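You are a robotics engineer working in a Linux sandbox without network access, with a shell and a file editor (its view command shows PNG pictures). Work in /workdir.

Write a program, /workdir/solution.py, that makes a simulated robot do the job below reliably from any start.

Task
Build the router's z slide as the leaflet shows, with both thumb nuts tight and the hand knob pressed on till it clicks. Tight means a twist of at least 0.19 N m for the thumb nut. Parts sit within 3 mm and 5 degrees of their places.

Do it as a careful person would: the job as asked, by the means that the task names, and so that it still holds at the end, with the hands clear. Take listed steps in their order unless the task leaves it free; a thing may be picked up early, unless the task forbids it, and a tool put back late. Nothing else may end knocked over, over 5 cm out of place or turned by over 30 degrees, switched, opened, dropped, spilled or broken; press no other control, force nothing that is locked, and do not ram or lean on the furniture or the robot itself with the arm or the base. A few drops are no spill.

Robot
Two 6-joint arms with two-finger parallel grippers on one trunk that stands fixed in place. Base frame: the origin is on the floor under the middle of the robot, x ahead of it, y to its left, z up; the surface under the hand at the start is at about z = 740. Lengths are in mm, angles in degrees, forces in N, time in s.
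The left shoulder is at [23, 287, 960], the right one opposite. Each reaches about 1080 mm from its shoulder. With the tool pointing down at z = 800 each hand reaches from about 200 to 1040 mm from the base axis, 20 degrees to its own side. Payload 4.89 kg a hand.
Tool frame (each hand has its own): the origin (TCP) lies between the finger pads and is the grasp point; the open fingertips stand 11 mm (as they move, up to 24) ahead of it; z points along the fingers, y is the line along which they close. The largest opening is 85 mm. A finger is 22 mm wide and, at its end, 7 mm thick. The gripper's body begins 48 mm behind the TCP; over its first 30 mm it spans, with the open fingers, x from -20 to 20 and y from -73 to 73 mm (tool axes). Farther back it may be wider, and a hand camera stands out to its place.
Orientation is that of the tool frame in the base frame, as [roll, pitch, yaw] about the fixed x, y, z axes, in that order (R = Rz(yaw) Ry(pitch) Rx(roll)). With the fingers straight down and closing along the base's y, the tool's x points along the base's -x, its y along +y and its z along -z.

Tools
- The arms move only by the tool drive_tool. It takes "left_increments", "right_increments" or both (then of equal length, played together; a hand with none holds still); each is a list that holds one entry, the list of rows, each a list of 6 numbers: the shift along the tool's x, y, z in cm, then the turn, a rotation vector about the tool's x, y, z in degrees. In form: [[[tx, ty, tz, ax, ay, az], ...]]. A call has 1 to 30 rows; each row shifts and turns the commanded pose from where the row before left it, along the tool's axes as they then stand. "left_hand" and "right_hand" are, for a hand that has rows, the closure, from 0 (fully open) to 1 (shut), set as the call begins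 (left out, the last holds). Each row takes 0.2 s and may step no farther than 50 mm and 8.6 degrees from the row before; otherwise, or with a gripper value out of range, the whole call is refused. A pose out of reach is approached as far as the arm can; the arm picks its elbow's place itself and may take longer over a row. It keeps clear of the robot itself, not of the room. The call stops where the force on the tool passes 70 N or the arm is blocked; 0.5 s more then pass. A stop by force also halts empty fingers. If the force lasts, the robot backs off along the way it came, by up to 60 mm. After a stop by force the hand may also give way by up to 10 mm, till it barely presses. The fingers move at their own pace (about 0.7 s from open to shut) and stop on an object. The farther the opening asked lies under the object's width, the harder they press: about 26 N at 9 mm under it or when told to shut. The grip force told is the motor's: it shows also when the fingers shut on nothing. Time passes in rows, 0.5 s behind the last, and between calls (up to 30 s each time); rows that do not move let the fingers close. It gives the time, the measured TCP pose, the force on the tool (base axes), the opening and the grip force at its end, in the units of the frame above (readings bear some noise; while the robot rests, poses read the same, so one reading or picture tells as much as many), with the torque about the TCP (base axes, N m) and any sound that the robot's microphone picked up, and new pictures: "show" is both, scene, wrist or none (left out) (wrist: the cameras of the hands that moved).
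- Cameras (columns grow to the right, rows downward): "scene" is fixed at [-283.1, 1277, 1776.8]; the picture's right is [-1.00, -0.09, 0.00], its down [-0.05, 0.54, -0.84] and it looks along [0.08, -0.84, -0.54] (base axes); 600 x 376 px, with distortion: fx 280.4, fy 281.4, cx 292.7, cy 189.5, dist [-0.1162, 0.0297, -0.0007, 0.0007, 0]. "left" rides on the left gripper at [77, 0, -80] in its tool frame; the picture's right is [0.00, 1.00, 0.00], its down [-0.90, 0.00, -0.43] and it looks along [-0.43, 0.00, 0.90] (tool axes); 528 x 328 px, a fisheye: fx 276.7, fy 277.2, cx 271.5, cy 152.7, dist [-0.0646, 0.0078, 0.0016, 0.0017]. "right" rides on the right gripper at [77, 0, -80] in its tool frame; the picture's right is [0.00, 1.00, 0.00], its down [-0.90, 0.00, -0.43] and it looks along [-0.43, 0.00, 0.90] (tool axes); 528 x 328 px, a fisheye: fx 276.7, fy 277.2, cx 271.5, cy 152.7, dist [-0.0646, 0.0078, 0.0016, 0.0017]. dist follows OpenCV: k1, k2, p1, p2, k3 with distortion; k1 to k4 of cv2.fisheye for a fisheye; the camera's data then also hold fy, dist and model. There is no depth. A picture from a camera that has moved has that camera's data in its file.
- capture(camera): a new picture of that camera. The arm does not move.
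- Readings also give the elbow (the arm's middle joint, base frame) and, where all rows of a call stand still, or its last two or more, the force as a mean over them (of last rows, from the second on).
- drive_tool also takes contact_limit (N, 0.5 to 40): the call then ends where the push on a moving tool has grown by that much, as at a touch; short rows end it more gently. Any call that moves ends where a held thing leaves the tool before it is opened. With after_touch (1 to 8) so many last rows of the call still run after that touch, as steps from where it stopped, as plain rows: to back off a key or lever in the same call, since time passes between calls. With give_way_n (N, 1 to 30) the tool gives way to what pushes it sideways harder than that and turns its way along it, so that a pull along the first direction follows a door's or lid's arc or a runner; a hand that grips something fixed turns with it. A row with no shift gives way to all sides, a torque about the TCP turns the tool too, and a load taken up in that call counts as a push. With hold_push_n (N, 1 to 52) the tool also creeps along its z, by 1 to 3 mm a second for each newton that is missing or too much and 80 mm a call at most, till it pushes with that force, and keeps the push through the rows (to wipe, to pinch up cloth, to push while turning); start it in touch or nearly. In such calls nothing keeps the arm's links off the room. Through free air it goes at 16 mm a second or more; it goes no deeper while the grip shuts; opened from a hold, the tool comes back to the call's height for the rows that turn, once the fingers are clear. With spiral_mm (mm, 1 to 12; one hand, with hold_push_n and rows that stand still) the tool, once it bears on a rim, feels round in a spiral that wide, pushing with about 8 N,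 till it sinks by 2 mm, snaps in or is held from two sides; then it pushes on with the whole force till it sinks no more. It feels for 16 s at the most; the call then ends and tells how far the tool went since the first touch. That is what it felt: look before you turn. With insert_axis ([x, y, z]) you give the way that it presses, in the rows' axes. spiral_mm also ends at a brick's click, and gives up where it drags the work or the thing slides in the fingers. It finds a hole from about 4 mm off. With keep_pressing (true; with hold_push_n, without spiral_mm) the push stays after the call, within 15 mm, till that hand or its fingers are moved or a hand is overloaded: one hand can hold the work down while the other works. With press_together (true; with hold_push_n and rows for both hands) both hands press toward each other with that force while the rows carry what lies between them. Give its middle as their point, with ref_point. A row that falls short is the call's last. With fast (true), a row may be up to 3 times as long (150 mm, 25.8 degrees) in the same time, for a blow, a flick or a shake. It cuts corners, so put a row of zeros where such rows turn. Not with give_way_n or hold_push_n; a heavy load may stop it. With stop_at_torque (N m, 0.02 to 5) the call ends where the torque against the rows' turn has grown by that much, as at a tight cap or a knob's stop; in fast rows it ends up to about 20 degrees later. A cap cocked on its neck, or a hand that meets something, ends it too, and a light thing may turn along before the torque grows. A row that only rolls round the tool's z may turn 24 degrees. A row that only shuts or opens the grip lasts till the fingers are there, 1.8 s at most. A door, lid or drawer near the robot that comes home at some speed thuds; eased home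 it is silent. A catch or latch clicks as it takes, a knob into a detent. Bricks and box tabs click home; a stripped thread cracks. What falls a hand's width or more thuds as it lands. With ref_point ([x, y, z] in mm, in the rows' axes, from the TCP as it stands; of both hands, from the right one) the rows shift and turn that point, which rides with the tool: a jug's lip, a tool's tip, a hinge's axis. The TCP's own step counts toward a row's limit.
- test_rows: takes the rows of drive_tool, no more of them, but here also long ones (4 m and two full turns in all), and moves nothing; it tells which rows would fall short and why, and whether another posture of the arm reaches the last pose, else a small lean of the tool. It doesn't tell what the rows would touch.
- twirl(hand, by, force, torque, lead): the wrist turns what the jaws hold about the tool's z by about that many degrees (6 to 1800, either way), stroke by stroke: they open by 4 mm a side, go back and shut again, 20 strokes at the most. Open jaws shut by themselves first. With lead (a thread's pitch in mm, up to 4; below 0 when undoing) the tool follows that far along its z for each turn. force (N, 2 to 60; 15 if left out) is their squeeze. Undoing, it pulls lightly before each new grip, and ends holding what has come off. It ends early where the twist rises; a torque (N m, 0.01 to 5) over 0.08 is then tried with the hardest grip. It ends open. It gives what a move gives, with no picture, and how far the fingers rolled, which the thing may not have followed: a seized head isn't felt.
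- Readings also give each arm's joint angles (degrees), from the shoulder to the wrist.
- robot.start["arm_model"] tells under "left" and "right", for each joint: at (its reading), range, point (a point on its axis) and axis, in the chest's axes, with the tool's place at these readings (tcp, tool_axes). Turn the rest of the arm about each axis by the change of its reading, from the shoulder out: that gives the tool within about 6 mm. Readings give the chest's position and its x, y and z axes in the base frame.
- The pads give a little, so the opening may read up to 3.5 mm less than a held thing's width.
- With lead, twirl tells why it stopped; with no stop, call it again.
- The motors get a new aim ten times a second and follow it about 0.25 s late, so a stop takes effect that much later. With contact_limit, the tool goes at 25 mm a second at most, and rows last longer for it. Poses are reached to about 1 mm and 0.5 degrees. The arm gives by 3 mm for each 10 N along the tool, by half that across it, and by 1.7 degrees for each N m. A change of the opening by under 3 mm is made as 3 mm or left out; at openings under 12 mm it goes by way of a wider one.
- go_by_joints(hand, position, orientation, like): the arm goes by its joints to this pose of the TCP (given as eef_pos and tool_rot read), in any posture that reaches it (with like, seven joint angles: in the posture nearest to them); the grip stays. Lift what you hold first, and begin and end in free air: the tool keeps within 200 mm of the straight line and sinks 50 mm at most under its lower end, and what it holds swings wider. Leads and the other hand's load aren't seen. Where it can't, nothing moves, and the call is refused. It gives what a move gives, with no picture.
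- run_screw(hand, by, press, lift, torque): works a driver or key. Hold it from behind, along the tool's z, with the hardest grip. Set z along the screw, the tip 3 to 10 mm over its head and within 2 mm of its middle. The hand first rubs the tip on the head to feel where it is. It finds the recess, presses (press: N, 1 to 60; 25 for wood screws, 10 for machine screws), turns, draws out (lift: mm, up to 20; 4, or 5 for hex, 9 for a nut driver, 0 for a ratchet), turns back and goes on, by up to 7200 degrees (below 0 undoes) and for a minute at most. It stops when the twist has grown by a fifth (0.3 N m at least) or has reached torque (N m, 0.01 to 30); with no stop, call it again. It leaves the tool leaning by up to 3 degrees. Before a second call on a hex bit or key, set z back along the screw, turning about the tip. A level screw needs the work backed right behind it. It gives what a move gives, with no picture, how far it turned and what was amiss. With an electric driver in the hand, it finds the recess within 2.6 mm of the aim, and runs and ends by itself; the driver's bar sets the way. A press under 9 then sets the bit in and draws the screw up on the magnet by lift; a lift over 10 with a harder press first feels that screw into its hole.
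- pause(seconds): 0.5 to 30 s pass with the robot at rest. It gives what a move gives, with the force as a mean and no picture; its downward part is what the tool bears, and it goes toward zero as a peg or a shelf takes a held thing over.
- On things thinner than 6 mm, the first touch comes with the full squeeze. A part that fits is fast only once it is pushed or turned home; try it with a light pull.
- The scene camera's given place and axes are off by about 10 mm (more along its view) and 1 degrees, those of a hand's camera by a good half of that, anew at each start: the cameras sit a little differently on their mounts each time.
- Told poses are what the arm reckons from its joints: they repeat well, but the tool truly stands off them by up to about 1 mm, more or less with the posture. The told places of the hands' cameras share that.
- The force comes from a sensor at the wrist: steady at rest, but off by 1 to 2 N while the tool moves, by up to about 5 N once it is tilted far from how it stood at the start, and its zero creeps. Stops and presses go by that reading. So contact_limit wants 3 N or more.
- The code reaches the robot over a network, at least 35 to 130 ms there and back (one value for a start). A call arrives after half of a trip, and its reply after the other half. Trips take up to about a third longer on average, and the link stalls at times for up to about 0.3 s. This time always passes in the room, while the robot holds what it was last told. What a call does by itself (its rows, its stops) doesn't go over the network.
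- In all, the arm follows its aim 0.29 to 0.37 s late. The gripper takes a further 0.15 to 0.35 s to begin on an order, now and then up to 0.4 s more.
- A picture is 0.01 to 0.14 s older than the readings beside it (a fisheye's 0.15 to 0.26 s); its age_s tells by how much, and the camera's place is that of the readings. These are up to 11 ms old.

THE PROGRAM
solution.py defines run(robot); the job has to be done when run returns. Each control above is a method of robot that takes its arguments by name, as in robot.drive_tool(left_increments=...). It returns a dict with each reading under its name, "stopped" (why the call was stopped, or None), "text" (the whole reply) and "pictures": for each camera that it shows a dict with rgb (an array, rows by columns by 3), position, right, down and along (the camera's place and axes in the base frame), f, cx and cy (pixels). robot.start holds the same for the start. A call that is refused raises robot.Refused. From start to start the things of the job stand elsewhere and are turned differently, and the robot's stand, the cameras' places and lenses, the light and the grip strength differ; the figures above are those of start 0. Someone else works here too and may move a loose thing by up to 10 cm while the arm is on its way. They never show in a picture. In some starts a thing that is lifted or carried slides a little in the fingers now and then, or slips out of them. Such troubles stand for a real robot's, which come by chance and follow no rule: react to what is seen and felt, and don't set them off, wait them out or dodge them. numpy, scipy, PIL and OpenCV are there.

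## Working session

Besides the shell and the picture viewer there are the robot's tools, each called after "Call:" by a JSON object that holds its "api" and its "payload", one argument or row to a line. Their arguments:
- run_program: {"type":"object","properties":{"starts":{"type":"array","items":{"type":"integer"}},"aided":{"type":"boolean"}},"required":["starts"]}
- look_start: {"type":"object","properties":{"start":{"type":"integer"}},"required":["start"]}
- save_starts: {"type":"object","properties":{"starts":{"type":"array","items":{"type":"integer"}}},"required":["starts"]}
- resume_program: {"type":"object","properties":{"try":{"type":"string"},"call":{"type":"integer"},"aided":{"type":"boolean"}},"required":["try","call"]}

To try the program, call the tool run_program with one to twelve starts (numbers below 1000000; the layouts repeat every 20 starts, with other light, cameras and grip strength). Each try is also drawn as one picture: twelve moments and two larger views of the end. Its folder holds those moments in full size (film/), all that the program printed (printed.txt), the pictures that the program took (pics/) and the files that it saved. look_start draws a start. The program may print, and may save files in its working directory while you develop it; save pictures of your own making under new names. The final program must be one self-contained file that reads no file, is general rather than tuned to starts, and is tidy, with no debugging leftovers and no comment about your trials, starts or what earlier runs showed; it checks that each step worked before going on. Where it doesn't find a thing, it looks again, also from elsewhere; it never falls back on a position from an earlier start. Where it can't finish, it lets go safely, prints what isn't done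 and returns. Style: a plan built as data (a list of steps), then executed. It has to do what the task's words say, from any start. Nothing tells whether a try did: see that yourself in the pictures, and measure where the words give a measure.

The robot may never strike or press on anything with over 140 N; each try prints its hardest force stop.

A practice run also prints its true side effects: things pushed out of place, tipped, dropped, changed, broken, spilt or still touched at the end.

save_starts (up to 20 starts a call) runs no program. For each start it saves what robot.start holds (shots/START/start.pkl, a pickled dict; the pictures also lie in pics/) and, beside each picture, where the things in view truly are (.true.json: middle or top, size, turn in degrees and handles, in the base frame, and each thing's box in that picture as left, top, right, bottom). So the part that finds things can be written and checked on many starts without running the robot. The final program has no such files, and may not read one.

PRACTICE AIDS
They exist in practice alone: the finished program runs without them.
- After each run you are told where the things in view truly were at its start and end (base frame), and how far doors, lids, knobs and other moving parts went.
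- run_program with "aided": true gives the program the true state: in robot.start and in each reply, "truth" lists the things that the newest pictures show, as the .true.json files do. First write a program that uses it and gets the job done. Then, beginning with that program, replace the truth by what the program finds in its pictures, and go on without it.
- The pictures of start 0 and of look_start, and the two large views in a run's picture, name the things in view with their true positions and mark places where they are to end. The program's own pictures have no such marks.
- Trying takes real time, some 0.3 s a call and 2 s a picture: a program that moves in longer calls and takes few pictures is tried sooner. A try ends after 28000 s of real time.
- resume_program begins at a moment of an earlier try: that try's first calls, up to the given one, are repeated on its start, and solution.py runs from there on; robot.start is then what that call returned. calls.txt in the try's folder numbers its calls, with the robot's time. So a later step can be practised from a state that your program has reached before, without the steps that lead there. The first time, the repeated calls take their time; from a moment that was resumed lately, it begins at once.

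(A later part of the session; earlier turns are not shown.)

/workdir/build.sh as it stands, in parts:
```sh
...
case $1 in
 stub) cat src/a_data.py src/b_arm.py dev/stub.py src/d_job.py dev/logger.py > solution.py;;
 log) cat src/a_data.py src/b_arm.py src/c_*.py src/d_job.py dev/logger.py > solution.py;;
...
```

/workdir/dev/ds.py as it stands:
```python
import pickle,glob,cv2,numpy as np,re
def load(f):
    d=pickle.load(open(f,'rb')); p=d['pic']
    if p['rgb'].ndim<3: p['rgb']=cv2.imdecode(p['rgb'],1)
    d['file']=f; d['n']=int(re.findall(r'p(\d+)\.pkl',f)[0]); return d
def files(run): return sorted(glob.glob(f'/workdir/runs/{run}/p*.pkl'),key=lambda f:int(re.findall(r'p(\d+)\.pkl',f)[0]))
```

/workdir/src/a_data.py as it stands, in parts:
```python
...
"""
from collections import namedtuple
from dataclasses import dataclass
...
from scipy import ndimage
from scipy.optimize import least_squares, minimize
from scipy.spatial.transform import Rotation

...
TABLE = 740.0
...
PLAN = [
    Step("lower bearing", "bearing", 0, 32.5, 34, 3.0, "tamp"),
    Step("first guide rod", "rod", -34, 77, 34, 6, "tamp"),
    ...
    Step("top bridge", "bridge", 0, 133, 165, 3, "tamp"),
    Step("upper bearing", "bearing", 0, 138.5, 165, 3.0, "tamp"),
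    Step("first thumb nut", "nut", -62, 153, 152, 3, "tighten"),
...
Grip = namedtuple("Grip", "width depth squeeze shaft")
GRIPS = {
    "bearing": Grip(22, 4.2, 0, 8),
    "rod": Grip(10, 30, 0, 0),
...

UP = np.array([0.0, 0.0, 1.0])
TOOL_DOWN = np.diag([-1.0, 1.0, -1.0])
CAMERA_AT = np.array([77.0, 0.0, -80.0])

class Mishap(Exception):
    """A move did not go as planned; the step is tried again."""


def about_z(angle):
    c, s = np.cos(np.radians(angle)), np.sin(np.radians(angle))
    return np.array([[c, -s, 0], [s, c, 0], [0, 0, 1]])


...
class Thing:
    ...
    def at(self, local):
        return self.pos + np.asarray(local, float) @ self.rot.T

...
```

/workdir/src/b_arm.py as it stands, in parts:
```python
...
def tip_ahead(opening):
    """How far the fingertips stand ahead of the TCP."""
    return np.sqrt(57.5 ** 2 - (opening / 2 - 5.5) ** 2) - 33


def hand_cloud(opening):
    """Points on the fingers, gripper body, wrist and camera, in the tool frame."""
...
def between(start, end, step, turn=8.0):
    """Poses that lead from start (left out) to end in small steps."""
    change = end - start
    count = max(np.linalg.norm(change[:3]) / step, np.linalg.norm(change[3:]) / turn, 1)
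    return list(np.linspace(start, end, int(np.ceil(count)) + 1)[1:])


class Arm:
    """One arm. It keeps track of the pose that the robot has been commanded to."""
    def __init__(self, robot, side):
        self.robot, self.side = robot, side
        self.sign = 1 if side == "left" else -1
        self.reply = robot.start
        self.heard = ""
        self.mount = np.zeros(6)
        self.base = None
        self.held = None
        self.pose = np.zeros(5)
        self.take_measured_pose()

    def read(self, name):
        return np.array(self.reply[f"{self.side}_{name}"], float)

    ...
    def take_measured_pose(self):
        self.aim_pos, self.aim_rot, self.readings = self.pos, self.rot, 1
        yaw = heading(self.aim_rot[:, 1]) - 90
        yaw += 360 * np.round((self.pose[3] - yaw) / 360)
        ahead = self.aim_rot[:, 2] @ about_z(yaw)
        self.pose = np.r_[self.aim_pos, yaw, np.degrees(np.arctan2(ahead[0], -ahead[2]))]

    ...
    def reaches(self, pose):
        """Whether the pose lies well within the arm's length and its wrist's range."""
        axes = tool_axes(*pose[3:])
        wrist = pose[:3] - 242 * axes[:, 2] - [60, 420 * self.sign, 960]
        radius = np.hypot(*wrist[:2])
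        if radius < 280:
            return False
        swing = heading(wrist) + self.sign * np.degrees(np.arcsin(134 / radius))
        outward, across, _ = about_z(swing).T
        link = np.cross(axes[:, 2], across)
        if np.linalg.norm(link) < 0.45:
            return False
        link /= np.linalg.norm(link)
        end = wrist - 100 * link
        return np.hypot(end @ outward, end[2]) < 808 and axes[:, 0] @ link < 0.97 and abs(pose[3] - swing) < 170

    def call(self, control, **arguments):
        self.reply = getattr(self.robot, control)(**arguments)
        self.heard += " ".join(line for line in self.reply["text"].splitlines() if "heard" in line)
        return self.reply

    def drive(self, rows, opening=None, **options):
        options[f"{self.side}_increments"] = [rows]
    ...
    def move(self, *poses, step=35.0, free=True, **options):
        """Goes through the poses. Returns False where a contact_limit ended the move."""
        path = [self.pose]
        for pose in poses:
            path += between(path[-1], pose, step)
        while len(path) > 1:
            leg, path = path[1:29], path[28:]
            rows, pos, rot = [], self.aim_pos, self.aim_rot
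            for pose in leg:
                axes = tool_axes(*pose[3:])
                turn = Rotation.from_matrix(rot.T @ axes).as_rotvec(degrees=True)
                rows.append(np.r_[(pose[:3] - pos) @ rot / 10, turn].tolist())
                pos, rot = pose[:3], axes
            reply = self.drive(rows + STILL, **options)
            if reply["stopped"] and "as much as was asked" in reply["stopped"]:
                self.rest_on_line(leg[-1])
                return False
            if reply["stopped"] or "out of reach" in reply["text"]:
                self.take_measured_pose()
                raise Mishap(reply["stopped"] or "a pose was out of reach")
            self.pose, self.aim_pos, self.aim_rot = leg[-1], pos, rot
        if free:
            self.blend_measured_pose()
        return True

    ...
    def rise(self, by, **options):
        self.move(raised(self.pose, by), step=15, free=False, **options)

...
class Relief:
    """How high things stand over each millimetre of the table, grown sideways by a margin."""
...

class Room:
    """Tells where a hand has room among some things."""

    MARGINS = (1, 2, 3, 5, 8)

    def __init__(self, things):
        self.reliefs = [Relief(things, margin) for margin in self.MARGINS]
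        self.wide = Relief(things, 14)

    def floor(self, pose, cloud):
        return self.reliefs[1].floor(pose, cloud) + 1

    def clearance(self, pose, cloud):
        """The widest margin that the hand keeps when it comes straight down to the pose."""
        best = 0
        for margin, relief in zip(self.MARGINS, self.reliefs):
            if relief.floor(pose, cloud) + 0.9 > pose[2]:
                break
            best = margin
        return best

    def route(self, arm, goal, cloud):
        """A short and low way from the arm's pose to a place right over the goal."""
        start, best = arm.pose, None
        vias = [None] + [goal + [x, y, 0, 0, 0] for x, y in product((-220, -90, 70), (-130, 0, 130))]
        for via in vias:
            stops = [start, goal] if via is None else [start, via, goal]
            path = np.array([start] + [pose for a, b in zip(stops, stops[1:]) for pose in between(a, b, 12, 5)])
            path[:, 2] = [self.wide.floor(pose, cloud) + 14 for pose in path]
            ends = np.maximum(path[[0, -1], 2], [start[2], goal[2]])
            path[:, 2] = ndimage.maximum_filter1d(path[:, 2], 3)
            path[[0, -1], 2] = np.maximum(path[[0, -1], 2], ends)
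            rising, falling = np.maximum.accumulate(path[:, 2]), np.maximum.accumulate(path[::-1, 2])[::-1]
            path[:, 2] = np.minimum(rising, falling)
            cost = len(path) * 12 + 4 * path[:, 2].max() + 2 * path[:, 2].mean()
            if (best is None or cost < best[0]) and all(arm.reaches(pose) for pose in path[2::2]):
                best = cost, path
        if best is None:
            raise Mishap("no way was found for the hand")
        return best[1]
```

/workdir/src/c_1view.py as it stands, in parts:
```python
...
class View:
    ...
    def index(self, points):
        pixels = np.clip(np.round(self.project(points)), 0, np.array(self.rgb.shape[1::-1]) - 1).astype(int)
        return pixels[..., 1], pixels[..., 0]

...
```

View /workdir/v/a.png

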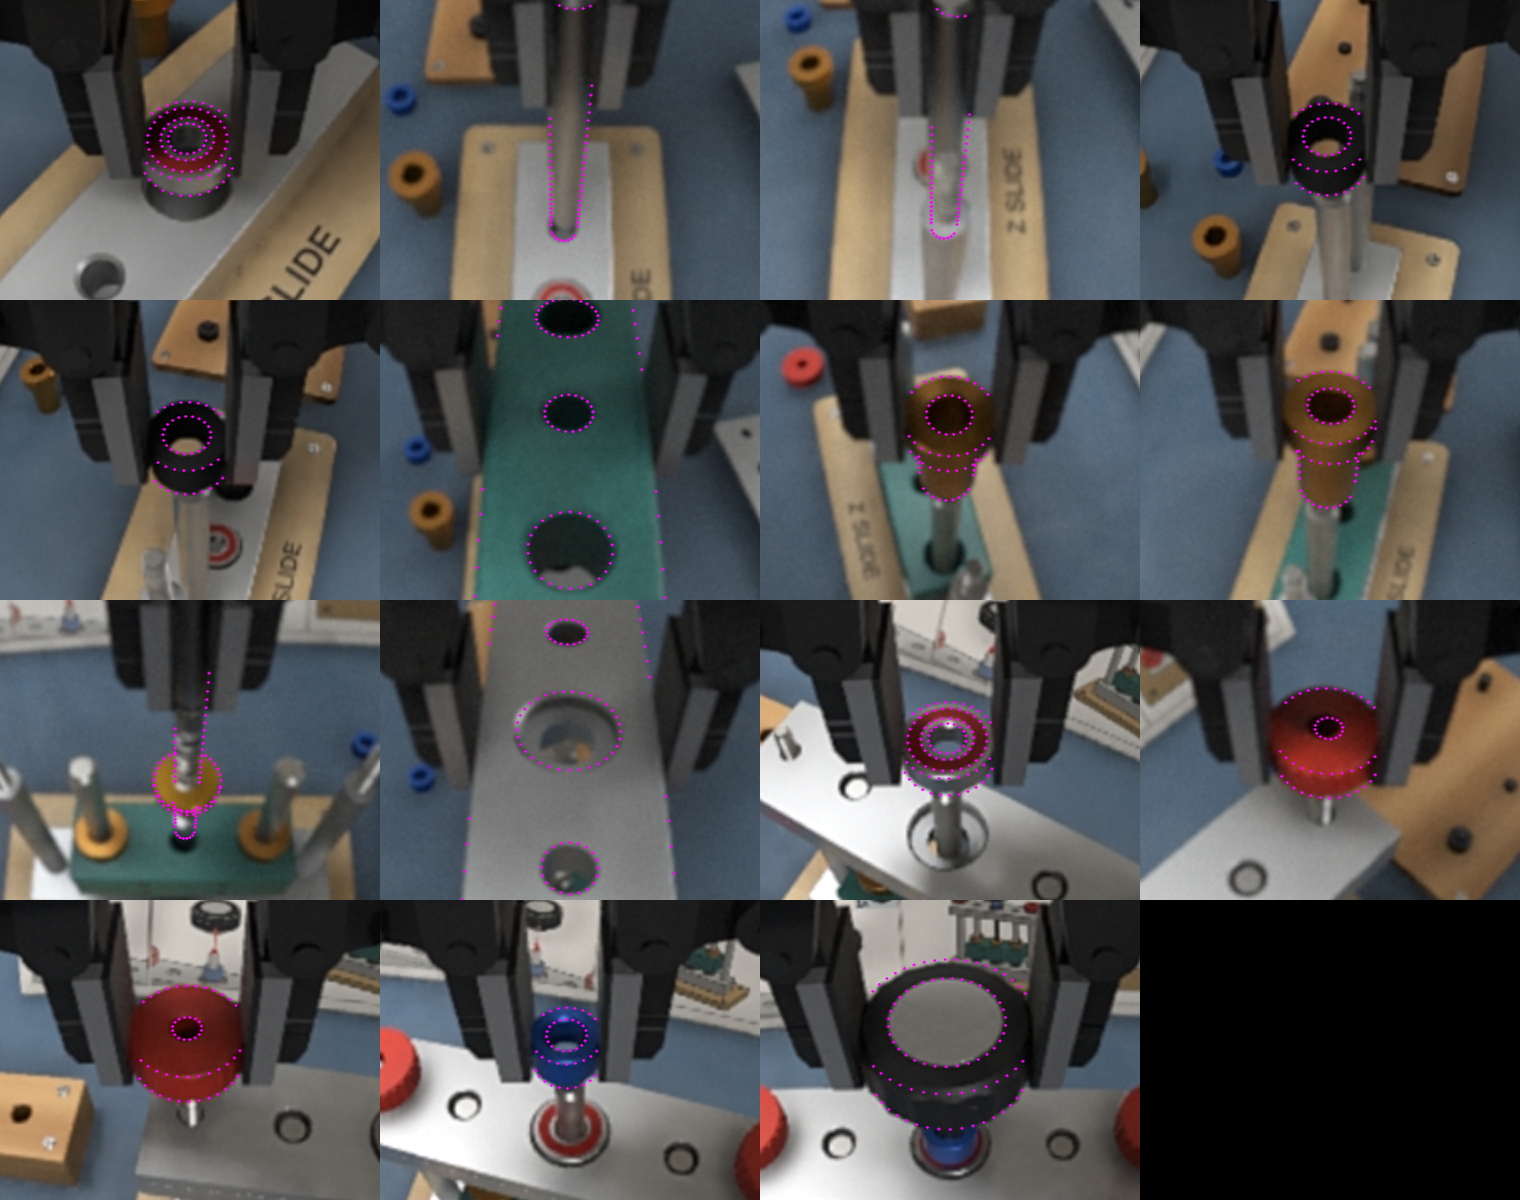

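```bash
cd /workdir && mkdir -p old && cp -r src old/src_ctx2 && python3 - <<'E'
s=open('src/a_data.py').read()
s=s.replace("from collections import namedtuple","from collections import Counter, namedtuple").replace("from scipy.optimize import least_squares, minimize\n","")
s=s.replace("UP = np.array([0.0, 0.0, 1.0])\n","")
s=s.replace('"bearing": Grip(22, 4.2, 0, 8)','"bearing": Grip(22, 5.2, 0, 8)')
s=s.replace('0, 32.5, 34, 3.0, "tamp"','0, 32.5, 34, 4.5, "tamp"').replace('0, 138.5, 165, 3.0, "tamp"','0, 138.5, 165, 4.5, "tamp"')
s=s.replace('''class Mishap(Exception):
    """A move did not go as planned; the step is tried again."""
''','''class Mishap(Exception):
    """Something did not go as planned; the step is tried again."""
''')
s+='''
def seated(step, base, above=0.0):
    """The step's part in its place on the base."""
    return Thing(step.part, base.at([0, step.y, step.seat + above]), base.rot @ about_z(90))

'''
open('src/a_data.py','w').write(s)

s=open('src/b_arm.py').read()
s=s.replace("** 2) - 33\n","** 2) - 33.6\n")
s=s.replace('''        yaw += 360 * np.round((self.pose[3] - yaw) / 360)
''','''        yaw += 360 * np.round((self.read("joint angles")[0] - self.read("joint angles")[-1] - yaw) / 360)
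''')
s=s.replace('''        self.pose = np.zeros(5)
        self.take_measured_pose()''','''        self.take_measured_pose()''')
s=s.replace('''        return np.hypot(end @ outward, end[2]) < 808 and axes[:, 0] @ link < 0.97 and abs(pose[3] - swing) < 170
''','''        return (np.hypot(end @ outward, end[2]) < 808 and end[2] > TABLE + 110 - 960
                and axes[:, 0] @ link < 0.97 and abs(pose[3] - swing) < 170)
''')
s=s.replace('''        self.reply = getattr(self.robot, control)(**arguments)
''','''        try:
            self.reply = getattr(self.robot, control)(**arguments)
        except self.robot.Refused as refusal:
            raise Mishap(f"a call was refused: {refusal}") from refusal
''')
s=s.replace('raise Mishap(reply["stopped"] or "a pose was out of reach")','raise Mishap((reply["stopped"] or "a pose was out of reach").split(";")[0])')
a=s.index('class Room:')
s=s[:a]+'''class Room:
    """Tells where a hand has room among some things."""

    def __init__(self, things):
        self.reliefs = {margin: Relief(things, margin) for margin in (1, 2, 3, 5, 8, 14)}

    def floor(self, pose, cloud, margin=2):
        return self.reliefs[margin].floor(pose, cloud) + 1

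    def clearance(self, pose, cloud):
        """The widest margin that the hand keeps when it comes straight down to the pose."""
        best = 0
        for margin in (1, 2, 3, 5, 8):
            if self.floor(pose, cloud, margin) > pose[2] + 0.1:
                break
            best = margin
        return best

    def route(self, arm, start, goal, cloud, cruise=0):
        """A short and low way from right over the start to right over the goal, or None."""
        vias = [goal + [x, y, 0, 0, 0] for x, y in product((-220, -90, 0, 70), (-200, -110, 0, 110, 200))]
        for margin, least in ((14, cruise), (14, 0), (8, 0)):
            paths = [self.path_through([start, goal], cloud, margin, least)]
            if not all(map(arm.reaches, paths[0][::-2])) or arm.held and paths[0][:, 2].max() > max(start[2], goal[2]) + 25:
                paths += [self.path_through([start, via, goal], cloud, margin, least) for via in vias]
            for path in sorted(paths, key=lambda path: 12 * len(path) + 4 * path[:, 2].max() + 2 * path[:, 2].mean()):
                if all(map(arm.reaches, path[::-2])):
                    return path
        return None

    def path_through(self, stops, cloud, margin, least):
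        """Level steps through the stops, lifted over what stands in the way, without dips."""
        path = np.array([stops[0]] + [pose for a, b in zip(stops, stops[1:])
                                      for pose in between(a, np.r_[b[:2], a[2], b[3:]], 12, 5)])
        heights = ndimage.maximum_filter1d([max(self.floor(pose, cloud, margin) + margin, least) for pose in path], 3)
        heights[[0, -1]] = np.maximum(heights[[0, -1]], [stops[0][2], stops[-1][2]])
        path[:, 2] = np.minimum(np.maximum.accumulate(heights), np.maximum.accumulate(heights[::-1])[::-1])
        return path


class Bench:
    """The two arms, what is known to stand on the table, and the ways among it."""

    def __init__(self, robot):
        self.arms = [Arm(robot, "left"), Arm(robot, "right")]
        self.fixtures, self.parts = {}, []

    def things(self, but=None):
        return [thing for thing in [*self.fixtures.values(), *self.parts] if thing is not but]

    def travel(self, arm, goal, opening=None):
        """Takes the hand, and what it holds, over everything to the goal. The other arm makes room."""
        for other in self.arms:
            if other is not arm:
                self.park(other)
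        self.go(arm, goal, opening)

    def go(self, arm, goal, opening=None):
        cloud = np.vstack([hand_cloud(arm.opening), arm.held.points if arm.held else hand_cloud(opening or arm.opening)])
        cruise = 0 if arm.held else min(max(arm.pose[2], goal[2]), TABLE + 190)
        path = Room(self.things()).route(arm, arm.pose, goal, cloud, cruise)
        if path is None:
            raise Mishap("no way was found for the hand")
        if path[0, 2] > arm.pose[2] + 1:
            arm.rise(path[0, 2] - arm.pose[2])
        arm.move(*(path[1:] if arm.held else [*path[1:-1:2], path[-1]]), opening=opening)
        if arm.pose[2] > goal[2] + 0.5:
            arm.move(goal, step=12)

    def park(self, arm):
        home = np.array([420.0, 470 * arm.sign, 1020, 0, 0])
        if np.abs(arm.pose - home).max() > 5:
            self.go(arm, home)

'''
open('src/b_arm.py','w').write(s)
E
grep -h "twirl" runs/014_start{4,6,7}/log.txt | cut -c1-330 | head -4; python3 - <<'E'
exec(open('/workdir/dev/ds.py').read())
for f in files('014_start7')[3:14:2]+files('014_start7')[-9::2]:
    d=load(f); r=d['read']; s=d['side']; print(s,r[s+'_joint angles'],r[s+'_tool_rot'])
d=pickle.load(open('/workdir/shots/0/start.pkl','rb')); print([j['range'] for j in d['arm_model']['left']['joints']] if 'joints' in d['arm_model']['left'] else d['arm_model']['left'])
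E
```

```text
330 l twirl by=1800 lead=1.0 torque=0.3 -> t=763.4 p=[645.5,87.8,910.7] r=[-179.6,0.5,9.6] f=[0.1,-0.3,0.4] w=38.1 g=0.0 [nut [645,88,890] 174/0] fingers rolled: 1070.0 strokes: 7
331 l twirl by=1800 lead=1.0 torque=0.3 -> t=828.4 p=[645.3,87.8,908.9] r=[-179.8,0.6,9.7] f=[0.2,-0.8,0.2] w=38.1 g=0.0 [nut [645,88,888] -5/0] fingers rolled: 900.0 strokes: 6
332 l twirl by=1800 lead=1.0 torque=0.3 -> t=863.5 p=[645.1,87.7,908.8] r=[179.6,-0.7,146.8] f=[0.2,-0.5,0.3] w=38.1 g=0.0 [nut [645,88,887] 131/0] fingers rolled: 201.0 strokes: 4 stopped: the twist at the wrist rose to the torque asked for
349 r twirl by=1800 lead=1.0 torque=0.3 -> t=965.4 p=[645.1,212.8,914.5] r=[179.5,-0.2,70.2] f=[0.3,-0.5,1.0] w=38.3 g=0.0 [nut [645,212,891] -133/0] fingers rolled: 1010.0 strokes: 7
left [15.3, 34.6, 0.0, 79.8, 113.4, 86.5, 75.3] [180.0, -3.7, -120.0]
left [16.3, 35.2, 0.0, 78.2, 110.8, 92.5, -43.7] [-180.0, -3.7, 119.9]
right [12.8, 34.0, 0.0, 71.4, 102.1, 89.0, 12.6] [179.7, -3.5, -179.8]
right [29.4, 50.0, 0.0, 52.9, 102.9, 86.4, 89.2] [179.8, -3.6, 120.2]
right [30.1, 51.1, 0.0, 49.9, 98.0, 91.4, -29.9] [179.7, -3.3, -120.0]
right [15.1, 44.7, 0.0, 77.1, 121.9, 90.0, 75.1] [179.9, 0.0, 120.0]
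right [10.7, 28.8, 0.0, 98.3, 107.2, 86.6, 9.6] [-179.9, -20.3, -179.5]
right [33.6, 57.7, 0.0, 34.5, 92.3, 90.1, 26.2] [180.0, 0.2, -172.6]
right [20.0, 56.1, 0.0, 55.8, 111.6, 90.0, 4.8] [-179.9, -0.2, -164.8]
right [11.8, 33.5, 0.0, 89.9, 103.4, 85.9, 10.8] [179.9, -20.5, -179.7]
right [29.9, 49.0, 0.0, 48.4, 97.3, 90.1, 30.0] [-179.9, 0.0, 180.0]
{'at': [15.65, 6.09, 0.0, 83.08, 89.21, 89.99, 15.68], 'range': [[-170.0, 170.0], [-95.0, 112.0], [0.0, 0.0], [2.0, 164.0], [-66.0, 273.0], [-170.0, 170.0], [-175.0, 175.0]], 'point': [[60.0, 420.0, 0.0], [22.8, 287.1, 0.0], [22.8, 287.1, 0.0], [101.5, 401.1, 422.6], [478.9, 295.3, 428.3], [444.7, 173.0, 428.3], [541.0, 146.0, 328.3]], 'axis': [[0.0, 0.0, -1.0], [0.2698, 0.9629, 0.0], [0.0, 0.0, 0.0], [0.2698, 0.9629, 0.0], [-0.2698, -0.9629, 0.0], [0.9629, -0.2698, 0.0007], [-0.0006, 0.0004, 1.0]], 'slides': [False, False, False, False, False, False, False], 'tcp': [541.1, 146.0, 186.3], 'tool_axes': [[-1.0, -0.0004, -0.0006], [-0.0004, 1.0, -0.0004], [0.0006, -0.0004, -1.0]]}
```

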